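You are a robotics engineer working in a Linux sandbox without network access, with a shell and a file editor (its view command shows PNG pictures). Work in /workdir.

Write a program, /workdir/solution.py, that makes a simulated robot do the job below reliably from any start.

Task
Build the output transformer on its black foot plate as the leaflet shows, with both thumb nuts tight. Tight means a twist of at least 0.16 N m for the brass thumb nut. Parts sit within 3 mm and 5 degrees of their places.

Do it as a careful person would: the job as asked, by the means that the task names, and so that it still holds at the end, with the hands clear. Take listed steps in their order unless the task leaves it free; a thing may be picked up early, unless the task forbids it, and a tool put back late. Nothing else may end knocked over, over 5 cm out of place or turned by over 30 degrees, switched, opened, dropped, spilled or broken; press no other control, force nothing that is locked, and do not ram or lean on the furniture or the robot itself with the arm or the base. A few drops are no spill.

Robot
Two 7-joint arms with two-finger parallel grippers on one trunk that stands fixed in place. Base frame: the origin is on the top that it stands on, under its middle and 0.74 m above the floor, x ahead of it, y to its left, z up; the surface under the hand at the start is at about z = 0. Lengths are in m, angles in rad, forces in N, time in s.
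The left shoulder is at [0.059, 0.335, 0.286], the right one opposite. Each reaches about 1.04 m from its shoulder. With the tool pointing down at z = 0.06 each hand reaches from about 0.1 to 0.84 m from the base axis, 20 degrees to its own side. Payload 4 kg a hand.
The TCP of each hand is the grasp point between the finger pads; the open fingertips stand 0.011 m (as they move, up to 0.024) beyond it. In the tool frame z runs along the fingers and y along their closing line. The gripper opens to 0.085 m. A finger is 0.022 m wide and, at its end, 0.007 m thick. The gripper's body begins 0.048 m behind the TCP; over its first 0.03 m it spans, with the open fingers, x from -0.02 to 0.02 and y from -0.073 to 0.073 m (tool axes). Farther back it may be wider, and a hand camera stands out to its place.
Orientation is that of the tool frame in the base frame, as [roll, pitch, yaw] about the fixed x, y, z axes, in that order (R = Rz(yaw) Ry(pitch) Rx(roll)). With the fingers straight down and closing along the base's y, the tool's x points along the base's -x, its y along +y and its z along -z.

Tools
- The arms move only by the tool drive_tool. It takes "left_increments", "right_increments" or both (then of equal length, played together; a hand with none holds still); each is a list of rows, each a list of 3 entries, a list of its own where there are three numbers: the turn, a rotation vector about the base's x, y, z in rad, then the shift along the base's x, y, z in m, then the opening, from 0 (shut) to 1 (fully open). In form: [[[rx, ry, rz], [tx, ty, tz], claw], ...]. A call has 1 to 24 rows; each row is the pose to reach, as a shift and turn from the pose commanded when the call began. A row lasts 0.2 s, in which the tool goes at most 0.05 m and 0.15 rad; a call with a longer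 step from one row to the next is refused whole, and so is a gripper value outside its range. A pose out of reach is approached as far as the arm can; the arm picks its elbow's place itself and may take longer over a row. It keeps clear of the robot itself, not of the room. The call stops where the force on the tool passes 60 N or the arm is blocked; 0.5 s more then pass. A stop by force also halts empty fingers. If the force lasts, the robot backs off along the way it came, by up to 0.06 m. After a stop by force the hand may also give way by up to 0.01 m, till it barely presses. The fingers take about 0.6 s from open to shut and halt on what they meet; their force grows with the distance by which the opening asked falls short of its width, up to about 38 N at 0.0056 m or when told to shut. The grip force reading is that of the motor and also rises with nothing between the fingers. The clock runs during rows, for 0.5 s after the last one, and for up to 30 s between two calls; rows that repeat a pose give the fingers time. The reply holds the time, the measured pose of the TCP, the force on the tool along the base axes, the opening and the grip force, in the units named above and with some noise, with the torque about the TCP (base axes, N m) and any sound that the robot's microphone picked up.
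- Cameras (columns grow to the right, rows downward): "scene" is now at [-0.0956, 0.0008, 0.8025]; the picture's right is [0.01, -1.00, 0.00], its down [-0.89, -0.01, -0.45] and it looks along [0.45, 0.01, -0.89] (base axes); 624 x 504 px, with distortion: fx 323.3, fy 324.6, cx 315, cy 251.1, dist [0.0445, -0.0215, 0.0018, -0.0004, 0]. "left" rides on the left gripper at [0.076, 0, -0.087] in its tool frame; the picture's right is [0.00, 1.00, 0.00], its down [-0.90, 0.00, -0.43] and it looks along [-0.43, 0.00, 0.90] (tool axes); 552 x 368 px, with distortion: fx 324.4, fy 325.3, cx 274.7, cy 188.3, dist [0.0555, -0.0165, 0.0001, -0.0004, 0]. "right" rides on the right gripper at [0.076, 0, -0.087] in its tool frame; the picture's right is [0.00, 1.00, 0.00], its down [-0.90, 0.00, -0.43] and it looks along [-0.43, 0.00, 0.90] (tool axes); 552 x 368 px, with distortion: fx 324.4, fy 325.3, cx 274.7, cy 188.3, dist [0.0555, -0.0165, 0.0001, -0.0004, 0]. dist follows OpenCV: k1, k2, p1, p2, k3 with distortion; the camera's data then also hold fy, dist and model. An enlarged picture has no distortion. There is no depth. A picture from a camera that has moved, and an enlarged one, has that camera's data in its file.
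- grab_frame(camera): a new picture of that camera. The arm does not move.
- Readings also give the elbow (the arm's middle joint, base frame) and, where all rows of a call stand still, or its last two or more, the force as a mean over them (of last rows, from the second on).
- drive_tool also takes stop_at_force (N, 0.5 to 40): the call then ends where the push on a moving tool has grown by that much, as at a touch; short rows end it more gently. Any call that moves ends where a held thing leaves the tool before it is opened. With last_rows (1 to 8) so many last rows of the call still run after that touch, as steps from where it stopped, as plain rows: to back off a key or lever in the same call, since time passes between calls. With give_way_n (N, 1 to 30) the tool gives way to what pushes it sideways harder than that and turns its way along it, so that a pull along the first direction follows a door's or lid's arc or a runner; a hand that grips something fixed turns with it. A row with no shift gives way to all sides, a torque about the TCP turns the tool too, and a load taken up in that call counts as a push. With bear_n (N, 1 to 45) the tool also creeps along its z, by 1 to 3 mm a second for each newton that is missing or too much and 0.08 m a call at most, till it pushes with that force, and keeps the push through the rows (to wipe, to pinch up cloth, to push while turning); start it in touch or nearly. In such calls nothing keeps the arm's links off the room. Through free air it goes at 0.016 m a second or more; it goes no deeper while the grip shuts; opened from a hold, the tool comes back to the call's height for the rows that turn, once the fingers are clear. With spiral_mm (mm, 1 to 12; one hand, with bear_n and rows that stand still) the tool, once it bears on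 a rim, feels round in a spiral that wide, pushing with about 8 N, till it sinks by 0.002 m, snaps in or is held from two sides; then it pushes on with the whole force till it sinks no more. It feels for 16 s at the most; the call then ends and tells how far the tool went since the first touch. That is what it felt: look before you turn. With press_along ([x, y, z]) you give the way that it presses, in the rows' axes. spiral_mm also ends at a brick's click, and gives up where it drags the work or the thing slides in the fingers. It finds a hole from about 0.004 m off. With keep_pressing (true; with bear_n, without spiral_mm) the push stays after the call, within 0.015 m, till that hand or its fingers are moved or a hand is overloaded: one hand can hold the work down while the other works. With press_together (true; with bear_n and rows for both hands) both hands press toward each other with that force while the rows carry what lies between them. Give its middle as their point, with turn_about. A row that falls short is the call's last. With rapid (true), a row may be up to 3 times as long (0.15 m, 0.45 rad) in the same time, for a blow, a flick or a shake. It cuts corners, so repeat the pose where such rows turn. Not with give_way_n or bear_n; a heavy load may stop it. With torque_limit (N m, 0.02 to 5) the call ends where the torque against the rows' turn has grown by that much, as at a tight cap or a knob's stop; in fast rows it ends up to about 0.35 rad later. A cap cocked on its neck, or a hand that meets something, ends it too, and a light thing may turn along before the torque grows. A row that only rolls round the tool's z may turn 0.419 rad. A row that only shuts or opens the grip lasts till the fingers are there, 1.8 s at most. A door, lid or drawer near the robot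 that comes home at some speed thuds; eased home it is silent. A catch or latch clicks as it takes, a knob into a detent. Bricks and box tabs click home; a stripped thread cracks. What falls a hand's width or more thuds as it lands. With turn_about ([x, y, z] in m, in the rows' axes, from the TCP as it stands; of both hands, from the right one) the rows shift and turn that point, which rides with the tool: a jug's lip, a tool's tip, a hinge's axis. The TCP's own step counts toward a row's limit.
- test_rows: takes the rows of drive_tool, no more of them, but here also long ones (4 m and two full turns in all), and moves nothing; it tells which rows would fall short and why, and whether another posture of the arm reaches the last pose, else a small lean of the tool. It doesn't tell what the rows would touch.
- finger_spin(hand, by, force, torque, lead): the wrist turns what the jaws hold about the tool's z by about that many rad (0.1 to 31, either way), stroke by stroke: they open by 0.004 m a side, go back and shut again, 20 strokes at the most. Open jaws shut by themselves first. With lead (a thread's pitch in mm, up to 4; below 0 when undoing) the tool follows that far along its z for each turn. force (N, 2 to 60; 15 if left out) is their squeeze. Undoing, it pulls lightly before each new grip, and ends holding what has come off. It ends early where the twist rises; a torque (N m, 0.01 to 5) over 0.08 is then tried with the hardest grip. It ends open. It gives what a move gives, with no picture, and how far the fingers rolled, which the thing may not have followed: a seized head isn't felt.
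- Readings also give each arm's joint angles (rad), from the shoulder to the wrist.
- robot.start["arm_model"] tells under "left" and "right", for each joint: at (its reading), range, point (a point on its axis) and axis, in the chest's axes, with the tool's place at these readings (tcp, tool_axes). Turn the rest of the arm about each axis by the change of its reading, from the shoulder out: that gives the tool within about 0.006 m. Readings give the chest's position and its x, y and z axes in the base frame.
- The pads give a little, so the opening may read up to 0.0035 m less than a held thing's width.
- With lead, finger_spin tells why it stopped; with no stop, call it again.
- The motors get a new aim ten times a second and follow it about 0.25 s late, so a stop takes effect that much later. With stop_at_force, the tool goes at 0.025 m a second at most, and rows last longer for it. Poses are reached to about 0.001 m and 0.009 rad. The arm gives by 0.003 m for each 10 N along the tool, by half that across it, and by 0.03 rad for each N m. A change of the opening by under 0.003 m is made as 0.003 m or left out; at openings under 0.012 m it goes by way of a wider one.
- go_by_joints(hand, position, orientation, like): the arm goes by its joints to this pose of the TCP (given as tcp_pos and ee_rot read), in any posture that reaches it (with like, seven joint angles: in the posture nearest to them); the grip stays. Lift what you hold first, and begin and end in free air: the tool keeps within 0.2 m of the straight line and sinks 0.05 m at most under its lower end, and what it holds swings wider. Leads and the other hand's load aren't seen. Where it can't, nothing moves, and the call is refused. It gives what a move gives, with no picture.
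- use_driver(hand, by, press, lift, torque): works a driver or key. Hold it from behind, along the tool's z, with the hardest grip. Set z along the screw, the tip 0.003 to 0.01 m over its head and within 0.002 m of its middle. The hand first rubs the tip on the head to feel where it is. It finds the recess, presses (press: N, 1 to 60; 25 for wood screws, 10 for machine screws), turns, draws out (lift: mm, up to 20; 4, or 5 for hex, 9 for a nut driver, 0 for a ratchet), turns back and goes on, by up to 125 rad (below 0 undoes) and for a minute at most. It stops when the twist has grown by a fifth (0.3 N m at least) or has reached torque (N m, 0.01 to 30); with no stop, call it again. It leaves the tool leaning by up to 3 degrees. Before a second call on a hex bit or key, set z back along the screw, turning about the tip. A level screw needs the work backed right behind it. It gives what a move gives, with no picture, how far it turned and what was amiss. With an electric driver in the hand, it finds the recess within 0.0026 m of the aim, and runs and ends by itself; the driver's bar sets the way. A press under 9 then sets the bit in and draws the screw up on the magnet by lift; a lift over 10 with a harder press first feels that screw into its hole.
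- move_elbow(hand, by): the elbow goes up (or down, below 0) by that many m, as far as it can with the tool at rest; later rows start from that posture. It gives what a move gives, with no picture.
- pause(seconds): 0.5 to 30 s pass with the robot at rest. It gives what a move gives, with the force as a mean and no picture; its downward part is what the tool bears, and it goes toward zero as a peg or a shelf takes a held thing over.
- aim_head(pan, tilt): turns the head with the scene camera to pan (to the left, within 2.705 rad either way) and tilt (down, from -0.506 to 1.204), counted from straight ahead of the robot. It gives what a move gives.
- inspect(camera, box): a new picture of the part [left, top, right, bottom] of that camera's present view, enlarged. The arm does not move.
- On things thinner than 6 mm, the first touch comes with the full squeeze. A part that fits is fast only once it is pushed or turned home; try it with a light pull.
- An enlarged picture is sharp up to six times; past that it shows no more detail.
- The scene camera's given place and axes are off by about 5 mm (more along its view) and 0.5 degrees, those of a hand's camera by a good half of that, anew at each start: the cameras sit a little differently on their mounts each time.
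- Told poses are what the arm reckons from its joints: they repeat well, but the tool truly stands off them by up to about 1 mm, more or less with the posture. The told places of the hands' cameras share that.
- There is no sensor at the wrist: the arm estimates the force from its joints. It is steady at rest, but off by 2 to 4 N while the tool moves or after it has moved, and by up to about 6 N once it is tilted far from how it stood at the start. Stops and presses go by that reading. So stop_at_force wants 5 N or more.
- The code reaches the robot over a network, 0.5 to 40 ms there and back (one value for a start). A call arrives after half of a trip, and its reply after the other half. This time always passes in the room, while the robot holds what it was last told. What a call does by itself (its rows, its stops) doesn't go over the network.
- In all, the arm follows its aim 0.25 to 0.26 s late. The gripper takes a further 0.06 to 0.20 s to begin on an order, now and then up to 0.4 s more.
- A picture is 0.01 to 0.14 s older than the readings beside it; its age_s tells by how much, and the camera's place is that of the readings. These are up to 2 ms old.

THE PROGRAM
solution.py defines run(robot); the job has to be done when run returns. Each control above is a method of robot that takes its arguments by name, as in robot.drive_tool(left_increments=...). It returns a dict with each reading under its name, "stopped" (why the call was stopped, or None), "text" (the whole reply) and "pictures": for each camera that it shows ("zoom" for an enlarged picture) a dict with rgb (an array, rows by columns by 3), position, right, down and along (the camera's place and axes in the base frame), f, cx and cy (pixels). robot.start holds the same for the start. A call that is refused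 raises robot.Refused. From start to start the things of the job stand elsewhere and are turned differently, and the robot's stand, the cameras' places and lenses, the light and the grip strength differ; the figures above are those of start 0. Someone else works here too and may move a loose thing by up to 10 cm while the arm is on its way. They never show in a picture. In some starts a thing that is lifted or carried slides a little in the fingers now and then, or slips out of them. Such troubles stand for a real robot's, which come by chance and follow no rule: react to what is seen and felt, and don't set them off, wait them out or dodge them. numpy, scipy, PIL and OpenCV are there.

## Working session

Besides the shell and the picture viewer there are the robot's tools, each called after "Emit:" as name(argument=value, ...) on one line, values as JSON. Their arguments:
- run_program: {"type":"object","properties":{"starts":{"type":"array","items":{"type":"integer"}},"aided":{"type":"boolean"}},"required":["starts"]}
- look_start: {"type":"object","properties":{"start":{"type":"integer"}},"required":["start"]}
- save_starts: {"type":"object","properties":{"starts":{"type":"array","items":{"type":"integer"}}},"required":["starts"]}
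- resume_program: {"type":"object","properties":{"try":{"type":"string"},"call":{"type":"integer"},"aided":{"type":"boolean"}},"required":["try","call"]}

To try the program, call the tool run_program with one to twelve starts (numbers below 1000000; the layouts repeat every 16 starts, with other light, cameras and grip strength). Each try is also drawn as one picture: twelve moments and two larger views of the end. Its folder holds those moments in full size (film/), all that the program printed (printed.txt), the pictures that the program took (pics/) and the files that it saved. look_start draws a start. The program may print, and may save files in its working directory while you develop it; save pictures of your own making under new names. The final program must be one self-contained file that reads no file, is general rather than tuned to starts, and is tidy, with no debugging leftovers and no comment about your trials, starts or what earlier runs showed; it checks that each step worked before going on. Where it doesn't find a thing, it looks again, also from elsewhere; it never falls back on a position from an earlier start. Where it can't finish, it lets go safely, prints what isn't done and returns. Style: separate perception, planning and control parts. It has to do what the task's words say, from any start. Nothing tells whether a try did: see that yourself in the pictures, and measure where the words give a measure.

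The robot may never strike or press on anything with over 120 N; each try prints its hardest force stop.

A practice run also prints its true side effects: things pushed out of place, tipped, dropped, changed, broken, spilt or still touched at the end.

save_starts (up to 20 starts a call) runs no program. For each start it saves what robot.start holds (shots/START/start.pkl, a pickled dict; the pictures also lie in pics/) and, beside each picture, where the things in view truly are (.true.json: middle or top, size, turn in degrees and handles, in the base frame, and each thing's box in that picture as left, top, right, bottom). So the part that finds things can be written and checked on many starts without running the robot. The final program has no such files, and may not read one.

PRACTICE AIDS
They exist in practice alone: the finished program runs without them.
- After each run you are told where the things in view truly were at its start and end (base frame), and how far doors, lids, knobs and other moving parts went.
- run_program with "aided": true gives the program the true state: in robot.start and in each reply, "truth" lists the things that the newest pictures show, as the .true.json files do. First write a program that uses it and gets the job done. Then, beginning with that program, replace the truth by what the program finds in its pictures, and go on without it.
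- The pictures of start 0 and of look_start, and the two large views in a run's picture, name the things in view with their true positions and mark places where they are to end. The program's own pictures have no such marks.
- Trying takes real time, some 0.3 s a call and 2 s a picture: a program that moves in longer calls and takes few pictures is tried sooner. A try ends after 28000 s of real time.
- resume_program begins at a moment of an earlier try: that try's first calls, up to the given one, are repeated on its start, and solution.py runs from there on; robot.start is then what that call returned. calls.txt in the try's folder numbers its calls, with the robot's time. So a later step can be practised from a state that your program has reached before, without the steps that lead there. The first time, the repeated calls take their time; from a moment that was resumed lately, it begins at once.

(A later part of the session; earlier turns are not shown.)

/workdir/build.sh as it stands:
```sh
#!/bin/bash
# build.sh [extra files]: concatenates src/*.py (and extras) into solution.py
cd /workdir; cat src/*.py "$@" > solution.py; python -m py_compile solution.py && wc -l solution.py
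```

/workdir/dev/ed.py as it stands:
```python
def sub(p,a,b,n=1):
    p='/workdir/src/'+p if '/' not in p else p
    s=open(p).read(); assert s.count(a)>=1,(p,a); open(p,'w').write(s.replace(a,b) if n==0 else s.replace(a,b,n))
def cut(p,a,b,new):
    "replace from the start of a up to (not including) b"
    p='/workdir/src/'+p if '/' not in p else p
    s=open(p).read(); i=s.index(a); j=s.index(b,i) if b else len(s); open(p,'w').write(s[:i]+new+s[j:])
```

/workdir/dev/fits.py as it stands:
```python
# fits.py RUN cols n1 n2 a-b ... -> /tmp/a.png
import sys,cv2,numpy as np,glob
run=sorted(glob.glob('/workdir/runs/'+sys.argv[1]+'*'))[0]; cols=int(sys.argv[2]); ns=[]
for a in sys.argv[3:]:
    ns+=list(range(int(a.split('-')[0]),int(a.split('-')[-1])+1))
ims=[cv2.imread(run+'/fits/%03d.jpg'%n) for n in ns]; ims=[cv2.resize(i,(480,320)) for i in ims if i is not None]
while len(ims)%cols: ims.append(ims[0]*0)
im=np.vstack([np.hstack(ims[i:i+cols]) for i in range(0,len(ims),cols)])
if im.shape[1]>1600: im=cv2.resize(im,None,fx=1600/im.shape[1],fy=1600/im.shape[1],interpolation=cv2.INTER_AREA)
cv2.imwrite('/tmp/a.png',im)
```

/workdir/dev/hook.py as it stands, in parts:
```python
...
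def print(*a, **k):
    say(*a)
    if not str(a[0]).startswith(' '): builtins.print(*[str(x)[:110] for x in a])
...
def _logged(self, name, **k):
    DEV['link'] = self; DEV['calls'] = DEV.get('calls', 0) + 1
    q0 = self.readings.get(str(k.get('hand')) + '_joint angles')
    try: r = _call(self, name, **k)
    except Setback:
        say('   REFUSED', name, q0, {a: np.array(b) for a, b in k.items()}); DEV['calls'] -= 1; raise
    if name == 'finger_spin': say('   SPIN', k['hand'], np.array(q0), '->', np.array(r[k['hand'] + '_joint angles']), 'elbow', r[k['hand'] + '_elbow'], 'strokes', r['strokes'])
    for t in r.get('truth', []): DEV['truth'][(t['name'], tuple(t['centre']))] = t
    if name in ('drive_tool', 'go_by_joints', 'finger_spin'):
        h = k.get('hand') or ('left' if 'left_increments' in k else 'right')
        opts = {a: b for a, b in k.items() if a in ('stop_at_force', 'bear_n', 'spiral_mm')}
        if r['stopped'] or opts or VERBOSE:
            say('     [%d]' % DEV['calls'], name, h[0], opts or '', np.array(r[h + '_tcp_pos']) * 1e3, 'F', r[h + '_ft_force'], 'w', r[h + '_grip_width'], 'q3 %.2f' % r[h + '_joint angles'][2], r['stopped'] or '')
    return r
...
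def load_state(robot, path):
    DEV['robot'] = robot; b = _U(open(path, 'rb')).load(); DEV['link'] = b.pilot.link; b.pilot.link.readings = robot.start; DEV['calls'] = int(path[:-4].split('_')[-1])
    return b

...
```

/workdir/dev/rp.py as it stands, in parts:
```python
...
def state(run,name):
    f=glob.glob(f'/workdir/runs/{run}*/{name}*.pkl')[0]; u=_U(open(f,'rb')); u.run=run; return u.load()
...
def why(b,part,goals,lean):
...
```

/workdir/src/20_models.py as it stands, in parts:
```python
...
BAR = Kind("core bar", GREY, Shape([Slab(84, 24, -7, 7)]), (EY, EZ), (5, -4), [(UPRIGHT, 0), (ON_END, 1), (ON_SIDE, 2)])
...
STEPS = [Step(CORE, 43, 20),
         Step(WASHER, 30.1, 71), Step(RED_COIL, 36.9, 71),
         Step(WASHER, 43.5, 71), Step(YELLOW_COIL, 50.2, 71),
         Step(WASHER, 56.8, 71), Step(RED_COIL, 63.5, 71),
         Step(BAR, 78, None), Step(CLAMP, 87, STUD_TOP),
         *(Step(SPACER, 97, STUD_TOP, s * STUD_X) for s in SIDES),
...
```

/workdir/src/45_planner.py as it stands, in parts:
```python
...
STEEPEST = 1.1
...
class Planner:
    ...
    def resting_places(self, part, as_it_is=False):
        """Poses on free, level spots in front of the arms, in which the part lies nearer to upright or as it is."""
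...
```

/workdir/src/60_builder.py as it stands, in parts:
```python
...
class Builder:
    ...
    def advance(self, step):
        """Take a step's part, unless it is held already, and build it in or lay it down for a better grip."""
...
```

```bash
cd /workdir; sed -n '/STEP 12/,$p' runs/023_start7/log.txt | grep -E "spun|gap|SPIN|STEP|SETBACK" | head -48 | cut -c1-230; grep "stopped short" -B8 -A3 runs/023_start7/log.txt | head -24 | cut -c1-200; grep "grip the clamp" -B12 runs/023_start14/log.txt | head -50 | cut -c1-170
```

```text
 823.4 STEP 12 thumb nut 599
 929.8    SPIN right [ 1.2   0.72 -0.05  1.33  0.03  1.07  1.89] -> [ 1.57  0.78  0.63  1.34 -0.47  1.14 -2.99] elbow [0.068, -0.031, 0.5821] strokes 6
 930.7    spun 3.8 None 17.802
 966.7    gap 3.5 -1.66
 966.7 STEP 13 thumb nut 638
1060.4    SPIN right [ 1.13  0.53 -0.04  1.71  0.05  0.9  -0.15] -> [ 1.58  0.6   0.66  1.72 -0.41  0.98 -3.05] elbow [0.0641, -0.0902, 0.632] strokes 6
1061.4    spun 3.8 None 15.882
1084.2    gap 4.2 -2.57
1084.2 STEP 14 fasten 677
1150.8    SPIN right [ 1.13  0.53 -0.02  1.71  0.01  0.9  -0.1 ] -> [ 1.55  0.58  0.62  1.74 -0.41  0.95 -3.05] elbow [0.0709, -0.097, 0.636] strokes 6
1151.7    spun 3.6 None 15.882
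1167.9    gap 1.4 -2.57
1190.9    SPIN right [ 1.11  0.54 -0.04  1.71  0.02  0.9  -0.11] -> [ 1.36  0.55  0.33  1.72 -0.21  0.91 -1.79] elbow [0.1119, -0.116, 0.644] strokes 3
1191.8    spun 0.8 None 5.027
1203.3    gap 0.7 -2.57
1277.5    SPIN right [ 1.22  0.75 -0.01  1.29  0.01  1.11  1.91] -> [ 1.56  0.8   0.63  1.32 -0.47  1.16 -2.99] elbow [0.0688, -0.026, 0.577] strokes 6
1278.4    spun 2.9 None 17.802
1307.8    gap 0.6 -1.66
1374.4    SPIN right [ 1.22  0.75 -0.02  1.3   0.01  1.09  1.9 ] -> [ 1.31  0.75  0.16  1.3  -0.13  1.1  -1.11] elbow [0.14, -0.0529, 0.592] strokes 6
1375.4    spun 2 None 12.566
1391.2    gap 0.0 -1.66
1458.4    SPIN right [ 1.13  0.54 -0.01  1.71  0.01  0.9  -0.1 ] -> [ 1.53  0.58  0.58  1.74 -0.38  0.94 -2.9 ] elbow [0.0759, -0.0979, 0.6369] strokes 5
1459.3    spun 2 None 12.566
1474.8    gap 0.5 -2.57
1550.0    SPIN right [ 1.22  0.75 -0.01  1.29  0.01  1.09  1.9 ] -> [ 1.32  0.76  0.18  1.29 -0.14  1.11 -1.11] elbow [0.1382, -0.051, 0.5912] strokes 7
1550.9    spun 2 None 12.566
1566.8    gap 0.0 -1.66
1636.9    SPIN right [ 1.15  0.53  0.    1.72  0.    0.89 -0.11] -> [ 1.22  0.53  0.11  1.73 -0.07  0.88 -1.31] elbow [0.139, -0.1309, 0.6479] strokes 7
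1637.8    spun 2 None 7.557
1647.9    gap 0.6 -2.57
1724.9    SPIN right [ 1.23  0.75 -0.01  1.29  0.01  1.1   1.91] -> [ 1.33  0.76  0.19  1.3  -0.14  1.1  -1.14] elbow [0.133, -0.0501, 0.5909] strokes 7
1725.9    spun 2 None 12.566
1741.8    gap 0.0 -1.66
1807.1    SPIN right [ 1.14  0.53  0.    1.72  0.01  0.88 -0.1 ] -> [ 1.53  0.58  0.59  1.75 -0.38  0.93 -2.88] elbow [0.075, -0.098, 0.6371] strokes 5
1808.0    spun 2 None 12.566
1823.5    gap 0.7 -2.57
1888.0    SPIN right [ 1.21  0.75 -0.02  1.29  0.01  1.1   1.91] -> [ 1.33  0.75  0.2   1.3  -0.16  1.1  -1.13] elbow [0.1339, -0.052, 0.593] strokes 5
1889.0    spun 2 None 12.566
1904.9    gap -0.1 -1.66
1946.0    SPIN right [ 1.14  0.54 -0.01  1.71  0.    0.89 -0.1 ] -> [ 1.29  0.53  0.22  1.73 -0.15  0.9  -1.53] elbow [0.126, -0.1249, 0.6481] strokes 4
1947.0    spun 2 it turns too hard, or the strokes slip, at about 0.35 N m 3.997
1957.6    gap 0.8 -2.57
1957.6 !! SETBACK the thumb nuts don't get tight
1958.5 STEP 14 fasten 825
2024.8    SPIN right [ 1.22  0.75 -0.01  1.29  0.01  1.09  1.9 ] -> [ 1.34  0.76  0.2   1.3  -0.15  1.1  -1.12] elbow [0.1331, -0.0501, 0.5909] strokes 5
2025.7    spun 2 None 12.566
2041.6    gap 0.1 -1.66
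2115.4    SPIN right [ 1.13  0.54 -0.01  1.71  0.01  0.89 -0.09] -> [ 1.38  0.54  0.36  1.75 -0.24  0.89 -2.21] elbow [0.106, -0.1169, 0.6461] strokes 6
 245.5    plan core 1 None 0.0s
 245.5    plan core 32 ('right', 'cost 4.82', 'tilt 60', 'yaw -45', 'open 36', array([ 0.  ,  0.  , 32.12])) 2.3s
 249.5    follow #57 q0.90 m1.00 at [ 509.29 -150.13   42.  ] moved [ 0.01 -0.09  0.   -0.66 -0.39  1.23] 0.3s
 249.5    follow #58 q0.90 m1.00 at [ 509.31 -150.1    42.  ] moved [ 0.02  0.03 -0.    0.26  0.31 -0.75] 0.5s
 253.6      [111] drive_tool r {'stop_at_force': 9} [ 490.6 -130.    58.5] F [-2.3, 0.3, 1.8] w 0.0364 q3 0.09 
 257.6    find_in_hand #59 q0.95 at [ 0.18 -0.31 32.47] moved [ 0.45 -0.31  0.21 -3.48  0.4   2.31] 0.1s
 257.6    plan core 1 ('right', 'cost 0.30', 'tilt 0', 'yaw 45', 'open 36', array([ 0.  ,  0.  , 20.12])) 0.3s
 269.0      [119] drive_tool r {'stop_at_force': 7} [ 495.7 -149.9   69.9] F [-0.3, 12.2, 1.6] w 0.0241 q3 -0.79 stopped in row 7 (right hand): the arm was blocked (upper arm on something outside); th
 272.1 !! SETBACK the right arm stopped short: None
 272.1 Setback: the right arm stopped short: None
 274.4 STEP 0 core 122
 274.4    plan core 1 ('right', 'cost 0.36', 'tilt 1', 'yaw -133', 'open 36', array([ 0.  ,  0.  , 20.12])) 0.3s
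 280.0    follow #60 q0.93 m1.04 at [ 505.65 -140.04   28.  ] moved [ -1.18  -1.44 -13.82   5.39  14.4  -10.1 ] 0.3s
 431.3      [358] drive_tool l {'stop_at_force': 7} [379.6 218.2  40.6] F [2.0, 1.0, -1.4] w 0.0339 q3 0.02 
 432.6      [359] drive_tool l {'stop_at_force': 7} [379.8 219.3  33.4] F [2.2, 0.8, -1.3] w 0.0339 q3 0.02 
 436.1 STEP 8 clamp 362
 436.1    plan clamp 1 None 0.0s
 436.1    plan clamp 32 None 0.0s
 436.1    plan clamp 32 None 0.6s
 440.9    follow #159 q0.76 m0.89 at [380.51 220.26  15.89] moved [ 0.51  0.26  4.68 -2.11 -2.65 -0.67] 2.6s
 444.8    follow #160 q0.98 m1.15 at [379.72 220.69  11.  ] moved [-0.8   0.44 -4.89 -4.91 -1.19  1.19] 0.2s
 444.8    follow #161 q0.93 m1.09 at [380.04 220.51  11.  ] moved [ 0.33 -0.18  0.    0.76  1.15 -0.09] 0.3s
 444.8    plan clamp 1 None 0.0s
 444.8    plan clamp 32 None 0.0s
 444.8    plan clamp 32 None 0.6s
 444.8 !! SETBACK there is no way to grip the clamp
 444.8 Setback: there is no way to grip the clamp
 446.6 STEP 8 clamp 369
 446.6    plan clamp 1 None 0.0s
 446.6    plan clamp 32 None 0.0s
 446.6    plan clamp 32 None 0.6s
 450.0    follow #162 q0.75 m0.88 at [380.53 220.42  15.87] moved [ 0.48 -0.09  4.87  4.13 -0.05  0.25] 3.1s
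 454.3    follow #163 q0.97 m1.14 at [380.36 220.52  11.  ] moved [-0.17  0.09 -4.87 -4.59 -1.14 -0.13] 0.2s
 454.3    follow #164 q0.85 m1.00 at [380.43 220.51  11.  ] moved [ 0.07 -0.01 -0.    1.75  0.96  0.27] 0.3s
 454.3    plan clamp 1 None 0.0s
 454.3    plan clamp 32 None 0.0s
 454.3    plan clamp 32 None 0.6s
 454.3 !! SETBACK there is no way to grip the clamp
 454.3 Setback: there is no way to grip the clamp
```

```bash
cd /workdir && sed -n '/STEP 8/,/STEP 9/p' runs/023_start14/log.txt | cut -c1-170 | grep -v "plan clamp.*None" | head -70; ls runs/023_start8/state_7* runs/023_start1/state_7* | head -30 | tr '\n' ' '
```

```text
 404.2 STEP 8 clamp 341
 404.2    plan clamp 1 ('left', 'cost 0.09', 'tilt 0', 'yaw 90', 'open 46', array([ 0.  ,  0.  , 16.77])) 0.2s
 412.0    follow #153 q0.91 m1.07 at [434.65  84.34  22.93] moved [   -0.85     0.05    -1.64   -11.1  -3046.85    28.11] 2.6s
 412.0    plan clamp 32 ('left', 'cost 0.46', 'tilt 5', 'yaw 90', 'open 46', array([ 0.  ,  0.  , 16.77])) 0.2s
 416.2    follow #154 q0.93 m1.10 at [435.38  83.98  24.57] moved [  0.72  -0.35   1.64  20.1  -93.08   4.63] 0.2s
 416.2    follow #155 q0.77 m0.90 at [435.2   84.26  24.57] moved [-0.18  0.28  0.   -0.29  0.45 -0.92] 0.3s
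 416.2    plan clamp 32 ('left', 'cost 0.21', 'tilt 0', 'yaw 90', 'open 46', array([ 0.  ,  0.  , 16.77])) 0.2s
 417.9    follow #156 q0.95 m1.12 at [434.96  84.42  24.57] moved [-0.42  0.44  0.    0.2  -0.11  0.97] 0.2s
 417.9    follow #157 q0.94 m1.11 at [435.17  84.19  24.57] moved [ 0.21 -0.23  0.    0.21  0.13 -0.47] 0.3s
 421.2      [351] drive_tool l {'stop_at_force': 9} [434.6  83.3  41. ] F [0.5, 1.8, -1.7] w 0.0461 q3 0.03 
 425.0    find_in_hand #158 q0.92 at [ 0.35  0.01 16.23] moved [ 0.07  0.01 -0.25  2.45 -1.24 -1.14] 0.0s
 431.3      [358] drive_tool l {'stop_at_force': 7} [379.6 218.2  40.6] F [2.0, 1.0, -1.4] w 0.0339 q3 0.02 
 432.6      [359] drive_tool l {'stop_at_force': 7} [379.8 219.3  33.4] F [2.2, 0.8, -1.3] w 0.0339 q3 0.02 
 436.1 STEP 8 clamp 362
 440.9    follow #159 q0.76 m0.89 at [380.51 220.26  15.89] moved [ 0.51  0.26  4.68 -2.11 -2.65 -0.67] 2.6s
 444.8    follow #160 q0.98 m1.15 at [379.72 220.69  11.  ] moved [-0.8   0.44 -4.89 -4.91 -1.19  1.19] 0.2s
 444.8    follow #161 q0.93 m1.09 at [380.04 220.51  11.  ] moved [ 0.33 -0.18  0.    0.76  1.15 -0.09] 0.3s
 444.8 !! SETBACK there is no way to grip the clamp
 444.8 Setback: there is no way to grip the clamp
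 446.6 STEP 8 clamp 369
 450.0    follow #162 q0.75 m0.88 at [380.53 220.42  15.87] moved [ 0.48 -0.09  4.87  4.13 -0.05  0.25] 3.1s
 454.3    follow #163 q0.97 m1.14 at [380.36 220.52  11.  ] moved [-0.17  0.09 -4.87 -4.59 -1.14 -0.13] 0.2s
 454.3    follow #164 q0.85 m1.00 at [380.43 220.51  11.  ] moved [ 0.07 -0.01 -0.    1.75  0.96  0.27] 0.3s
 454.3 !! SETBACK there is no way to grip the clamp
 454.3 Setback: there is no way to grip the clamp
 456.1 STEP 8 clamp 376
 459.6    follow #165 q0.72 m0.85 at [380.56 220.45  16.28] moved [ 0.13 -0.06  5.28  2.71  0.09 -0.36] 2.8s
 463.6    follow #166 q0.97 m1.14 at [380.1  220.45  17.14] moved [-0.46  0.    0.86  0.9  -0.89  0.53] 0.2s
 463.6    follow #167 q0.85 m0.99 at [380.33 220.44  16.61] moved [ 0.22 -0.01 -0.53 -1.69  0.73 -0.17] 0.4s
 463.6    plan clamp 32 ('left', 'cost 0.21', 'tilt 0', 'yaw 90', 'open 46', array([ 0.  ,  0.  , 16.77])) 0.2s
 467.1    follow #168 q0.81 m0.95 at [379.9  220.77  17.  ] moved [   -0.42     0.32     0.39 -3139.71    -0.57     2.32] 0.7s
 467.1    plan clamp 1 ('left', 'cost 0.06', 'tilt 0', 'yaw 90', 'open 46', array([ 0.  ,  0.  , 16.77])) 0.1s
 469.2    follow #169 q0.95 m1.12 at [379.85 220.34  17.  ] moved [-0.06 -0.43  0.    0.92 -0.81  0.29] 0.2s
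 469.2    follow #170 q0.87 m1.03 at [379.86 220.54  17.  ] moved [ 0.01  0.2   0.    0.04  0.97 -0.13] 0.4s
 472.4      [389] drive_tool l {'stop_at_force': 9} [380.1 219.6  33.5] F [2.4, 3.0, 2.4] w 0.0461 q3 0.03 
 476.4    find_in_hand #171 q0.86 at [-0.11 -0.08 17.86] moved [-0.45 -0.08  0.11  1.17 -1.57 -0.64] 0.0s
 483.1    find_known #172 q0.86 at [300.11  -5.75   0.22] moved [-0.21 -0.24  0.6  -0.39  1.22  0.13] 1.1s
 483.1    find_in_hand #176 q0.85 at [ 0.29 -0.34 18.19] moved [ 0.4  -0.26  0.33  3.99  0.96 -0.83] 0.1s
 486.5    find_in_hand #177 q0.86 at [ 0.33 -0.21 17.89] moved [ 0.05  0.13 -0.31 -1.18  0.23  0.25] 0.1s
 487.3    aim error [-0.   -0.09 -0.14 -1.42  5.31 -0.25]
 487.3    find_in_hand #178 q0.81 at [ 0.35 -0.06 17.91] moved [ 0.01  0.15  0.02 -0.67  0.26 -1.23] 0.1s
 488.1    aim error [-0.01 -0.01 -0.03 -2.51 -3.36 -0.85]
 488.1    find_in_hand #179 q0.81 at [ 0.33 -0.04 17.78] moved [-0.02  0.1  -0.11 -0.57 -1.63 -0.28] 0.1s
 488.9    aim error [ 0.29 -0.41  0.13 -1.95 -5.17 -0.94]
 490.6      [411] drive_tool l {'stop_at_force': 7} [300.2  -6.5 138.2] F [0.6, 1.5, 0.3] w 0.0339 q3 0.02 
 492.9      [412] drive_tool l {'stop_at_force': 7} [300.   -7.3 104.6] F [-0.5, 1.0, 1.5] w 0.0339 q3 -0.00 
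 502.5    find_known #180 q0.83 at [300.28  -6.36  86.98] moved [ 0.06 -0.68 -0.25  3.91 -1.47  0.89] 0.5s
 502.5    seated clamp 0.83 [ 0.06 -0.68 -0.25  3.91 -1.47  0.89]
 502.5    find_near_seat #184 None
 502.5 STEP 9 spacer 424
runs/023_start1/state_7_315.pkl runs/023_start1/state_7_322.pkl runs/023_start1/state_7_329.pkl runs/023_start1/state_7_336.pkl runs/023_start1/state_7_343.pkl runs/023_start1/state_7_350.pkl runs/023_start1/state_7_357.pkl runs/023_start1/state_7_364.pkl runs/023_start1/state_7_371.pkl runs/023_start1/state_7_378.pkl runs/023_start1/state_7_385.pkl runs/023_start1/state_7_392.pkl runs/023_start8/state_7_333.pkl runs/023_start8/state_7_340.pkl runs/023_start8/state_7_347.pkl runs/023_start8/state_7_354.pkl runs/023_start8/state_7_361.pkl runs/023_start8/state_7_368.pkl runs/023_start8/state_7_375.pkl runs/023_start8/state_7_382.pkl runs/023_start8/state_7_389.pkl runs/023_start8/state_7_396.pkl runs/023_start8/state_7_403.pkl runs/023_start8/state_7_410.pkl 
```

```bash
cd /workdir && cat > /tmp/t.py <<'E'
exec(open('/workdir/dev/rp.py').read())
for run,name in (('023_start8','state_7_340'),('023_start1','state_7_322')):
    b=state(run,name); w=b.world; pl=b.planner
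    part=[p for p in w.loose if p.kind is BAR][0]
    print(run,part.T[:3,3]*1e3,part.T[:3,:3].tolist(),[l.T[:3,3]*1e3 for l in w.leaflets])
    why(b,part,pl.resting_places(part,True),STEEPEST)
E
python /tmp/t.py | cut -c1-200; python dev/fits.py 023_start8 3 $(grep -A6 "STEP 7" runs/023_start8/log.txt | grep -o "#[0-9]*" | head -2 | tr -d '#'); cp /tmp/a.png /tmp/b.png
```

```text
023_start8 [462.47 329.27  10.78] [[-0.004040721474578191, -0.8949980793891043, 0.44605169034517006], [0.9999848096857156, -0.0019442879412599888, 0.005157532571531599], [-0.003748728823190739, 0.4460
1.57 w24 z [-0.45 -0.01 -0.89] x [-0.  1. -0.] ['links', 'reach']
1.57 w24 z [-0.45 -0.01 -0.89] x [ 0. -1.  0.] ['links', 'reach']
1.64 w24 z [-0.44  0.13 -0.89] x [-0.05 -0.99 -0.11] ['links', 'reach']
1.64 w24 z [-0.44  0.13 -0.89] x [0.05 0.99 0.11] ['links', 'reach']
1.65 w24 z [-0.44 -0.14 -0.89] x [-0.06  0.99 -0.12] ['links', 'reach']
1.65 w24 z [-0.44 -0.14 -0.89] x [ 0.06 -0.99  0.12] ['links', 'reach']
1.87 w24 z [-0.43  0.25 -0.87] x [-0.11 -0.97 -0.23] ['links', 'reach']
1.87 w24 z [-0.43  0.25 -0.87] x [0.11 0.97 0.23] ['links', 'reach']
1.88 w24 z [-0.43 -0.26 -0.86] x [-0.12  0.96 -0.24] ['links', 'reach']
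1.88 w24 z [-0.43 -0.26 -0.86] x [ 0.12 -0.96  0.24] ['links', 'reach']
2.25 w24 z [-0.41  0.38 -0.83] x [-0.17 -0.93 -0.34] ['links', 'reach']
2.25 w24 z [-0.41  0.38 -0.83] x [0.17 0.93 0.34] ['links', 'reach']
2.26 w24 z [-0.41 -0.39 -0.83] x [-0.17  0.92 -0.35] [['leaflet:f', 'leaflet:p', 'rdy', 'leaflet:f', 'leaflet:p'], 'reach']
2.26 w24 z [-0.41 -0.39 -0.83] x [ 0.17 -0.92  0.35] [['leaflet:f', 'leaflet:p', 'rdy', 'leaflet:f', 'leaflet:p'], 'reach']
2.75 w24 z [-0.39  0.5  -0.78] x [-0.22 -0.87 -0.44] ['links', 'links']
2.75 w24 z [-0.39  0.5  -0.78] x [0.22 0.87 0.44] ['links', 'links']
2.76 w24 z [-0.38 -0.5  -0.77] x [-0.23  0.86 -0.45] [['leaflet:f', 'leaflet:p', 'table:f', 'rdy', 'leaflet:f', 'leaflet:p'], 'reach']
2.76 w24 z [-0.38 -0.5  -0.77] x [ 0.23 -0.86  0.45] [['leaflet:f', 'leaflet:p', 'table:f', 'rdy', 'leaflet:f', 'leaflet:p'], 'reach']
3.37 w24 z [-0.36  0.6  -0.71] x [-0.27 -0.8  -0.54] ['links', 'links']
3.37 w24 z [-0.36  0.6  -0.71] x [0.27 0.8  0.54] ['links', 'links']
3.39 w24 z [-0.35 -0.61 -0.71] x [-0.27  0.79 -0.55] ['links', 'reach']
3.39 w24 z [-0.35 -0.61 -0.71] x [ 0.27 -0.79  0.55] ['links', 'reach']
4.10 w24 z [-0.32  0.7  -0.64] x [-0.31 -0.71 -0.63] ['links', 'links']
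4.10 w24 z [-0.32  0.7  -0.64] x [0.31 0.71 0.63] ['links', 'links']
4.12 w24 z [-0.31 -0.71 -0.63] x [-0.32  0.7  -0.64] ['links', 'reach']
4.12 w24 z [-0.31 -0.71 -0.63] x [ 0.32 -0.7   0.64] ['links', 'reach']
4.93 w24 z [-0.27  0.79 -0.55] x [-0.35 -0.61 -0.71] ['links', 'links']
4.93 w24 z [-0.27  0.79 -0.55] x [0.35 0.61 0.71] ['links', 'links']
4.95 w24 z [-0.27 -0.8  -0.54] x [-0.36  0.6  -0.71] ['links', 'reach']
4.95 w24 z [-0.27 -0.8  -0.54] x [ 0.36 -0.6   0.71] ['links', 'reach']
023_start1 [103.49 198.43   7.  ] [[0.6531163334737026, -0.7572556890509479, -0.0016959804965827818], [0.7572500862280801, 0.653118194331356, -0.0029885014499445527], [0.0033707354442568554, 0.0006675
0.00 w24 z [ 0.  0. -1.] x [-0.65 -0.76 -0.  ] ['reach', 'links']
0.00 w24 z [ 0.  0. -1.] x [0.65 0.76 0.  ] ['reach', 'links']
0.30 w24 z [-0.08 -0.1  -0.99] x [ 0.65  0.75 -0.13] ['reach', 'links']
0.30 w24 z [-0.08 -0.1  -0.99] x [-0.65 -0.75  0.13] ['reach', 'links']
0.31 w24 z [ 0.09  0.1  -0.99] x [-0.65 -0.75 -0.13] ['reach', 'links']
0.31 w24 z [ 0.09  0.1  -0.99] x [0.65 0.75 0.13] ['reach', 'links']
0.72 w24 z [-0.17 -0.19 -0.97] x [ 0.63  0.73 -0.26] ['reach', 'links']
0.72 w24 z [-0.17 -0.19 -0.97] x [-0.63 -0.73  0.26] ['reach', 'links']
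0.72 w24 z [ 0.17  0.2  -0.97] x [-0.63 -0.73 -0.26] ['reach', 'links']
0.72 w24 z [ 0.17  0.2  -0.97] x [0.63 0.73 0.26] ['reach', 'links']
1.23 w24 z [-0.25 -0.29 -0.93] x [ 0.6   0.7  -0.38] ['reach', 'links']
1.23 w24 z [-0.25 -0.29 -0.93] x [-0.6  -0.7   0.38] ['reach', 'links']
1.24 w24 z [ 0.25  0.29 -0.92] x [-0.6  -0.7  -0.39] ['reach', 'links']
1.24 w24 z [ 0.25  0.29 -0.92] x [0.6  0.7  0.39] ['reach', 'links']
1.85 w24 z [-0.33 -0.38 -0.87] x [ 0.57  0.66 -0.5 ] ['reach', 'links']
1.85 w24 z [-0.33 -0.38 -0.87] x [-0.57 -0.66  0.5 ] ['reach', 'links']
1.86 w24 z [ 0.33  0.38 -0.86] x [-0.56 -0.65 -0.5 ] ['links', 'links']
1.86 w24 z [ 0.33  0.38 -0.86] x [0.56 0.65 0.5 ] ['reach', 'links']
2.58 w24 z [-0.4  -0.46 -0.8 ] x [ 0.52  0.6  -0.61] ['reach', 'links']
2.58 w24 z [-0.4  -0.46 -0.8 ] x [-0.52 -0.6   0.61] ['reach', 'links']
2.59 w24 z [ 0.4   0.46 -0.79] x [-0.52 -0.6  -0.61] ['links', 'links']
2.59 w24 z [ 0.4   0.46 -0.79] x [0.52 0.6  0.61] ['reach', 'links']
3.40 w24 z [-0.46 -0.53 -0.71] x [ 0.46  0.54 -0.7 ] ['reach', 'reach']
3.40 w24 z [-0.46 -0.53 -0.71] x [-0.46 -0.54  0.7 ] ['reach', 'reach']
3.42 w24 z [ 0.46  0.54 -0.7 ] x [-0.46 -0.53 -0.71] ['links', 'links']
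3.42 w24 z [ 0.46  0.54 -0.7 ] x [0.46 0.53 0.71] ['reach', 'reach']
4.33 w24 z [-0.52 -0.6  -0.61] x [ 0.4   0.46 -0.79] ['reach', 'reach']
4.33 w24 z [-0.52 -0.6  -0.61] x [-0.4  -0.46  0.79] ['reach', 'reach']
4.35 w24 z [ 0.52  0.6  -0.61] x [-0.4  -0.46 -0.8 ] ['links', 'links']
4.35 w24 z [ 0.52  0.6  -0.61] x [0.4  0.46 0.8 ] ['reach', 'reach']
5.36 w24 z [-0.56 -0.65 -0.5 ] x [ 0.33  0.38 -0.86] [['base:p', 'board:p', 'table:f', 'table:p', 'rdy', 'base:p', 'clutter:p', 'table:p'], 'reach']
5.36 w24 z [-0.56 -0.65 -0.5 ] x [-0.33 -0.38  0.86] ['links', 'reach']
5.38 w24 z [ 0.57  0.66 -0.5 ] x [-0.33 -0.38 -0.87] ['links', 'reach']
5.38 w24 z [ 0.57  0.66 -0.5 ] x [0.33 0.38 0.87] ['reach', 'links']
```

View /tmp/b.png

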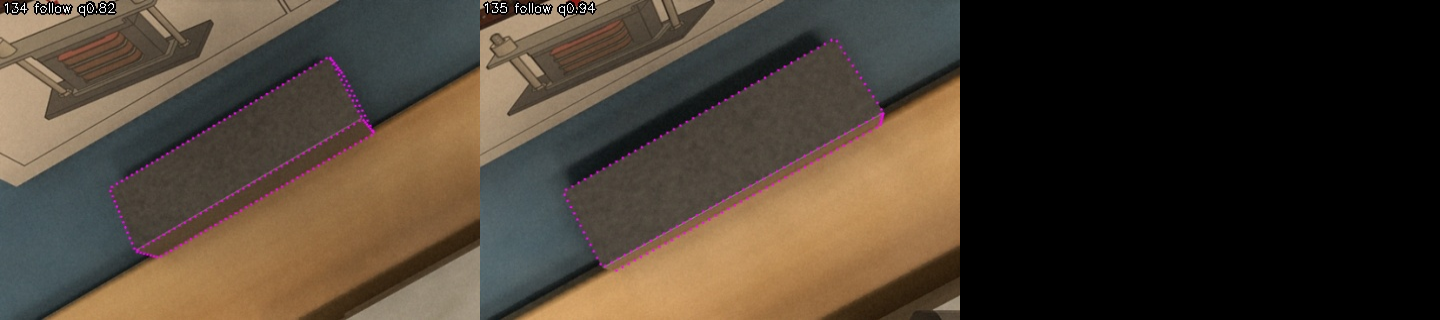

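```bash
cd /workdir && ls runs/023_start7/state_0* | tr '\n' ' '; cat > /tmp/e.py <<'E'
exec(open('/workdir/dev/ed.py').read())
sub('/workdir/dev/hook.py',"""'q3 %.2f' % r[h + '_joint angles'][2], r['stopped'] or '')""","""np.array(r[h + '_joint angles']) if VERBOSE or abs(r[h + '_joint angles'][2]) > .25 else 'q3 %.2f' % r[h + '_joint angles'][2], r['stopped'] or '')""")
sub('/workdir/dev/hook.py',"if r['stopped'] or opts or VERBOSE:","if r['stopped'] or opts or VERBOSE or (name == 'drive_tool' and abs(r[h + '_joint angles'][2]) > .25):")
E
python /tmp/e.py; cat > dev/x1.py <<'E'

VERBOSE = True
def run(robot):
    b = load_state(robot, '/workdir/runs/023_start7/' + sorted((f for f in os.listdir('/workdir/runs/023_start7') if f.startswith('state_0_')), key=lambda f: int(f[8:-4]))[2])
    try: b.advance(STEPS[0])
    except Setback as e: pass
E
./build.sh dev/hook.py dev/x1.py
```

```text
runs/023_start7/state_0_101.pkl runs/023_start7/state_0_122.pkl runs/023_start7/state_0_58.pkl runs/023_start7/state_0_79.pkl 2349 solution.py
```

```bash
cd /workdir && wc -l src/*.py dev/*.py && cat build.sh
```

```text
   257 src/10_geometry.py
   167 src/20_models.py
   320 src/30_vision.py
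   231 src/35_world.py
   109 src/37_survey.py
    66 src/40_kinematics.py
   286 src/45_planner.py
   130 src/50_arm.py
   243 src/55_pilot.py
   408 src/60_builder.py
    36 dev/aided.py
    36 dev/base0.py
    17 dev/cal.py
    12 dev/chk.py
    33 dev/common.py
     7 dev/ed.py
    10 dev/fits.py
   126 dev/hook.py
     8 dev/m2.py
    21 dev/m3.py
    83 dev/meas.py
    13 dev/mount.py
    16 dev/nut.py
     1 dev/res.py
    16 dev/room.py
    36 dev/rp.py
    10 dev/showlog.py
    17 dev/surv.py
    10 dev/sv.py
    37 dev/t1.py
    55 dev/t2.py
    27 dev/t3.py
     6 dev/tri.py
     6 dev/x1.py
  2856 total
#!/bin/bash
# build.sh [extra files]: concatenates src/*.py (and extras) into solution.py
cd /workdir; cat src/*.py "$@" > solution.py; python -m py_compile solution.py && wc -l solution.py
```

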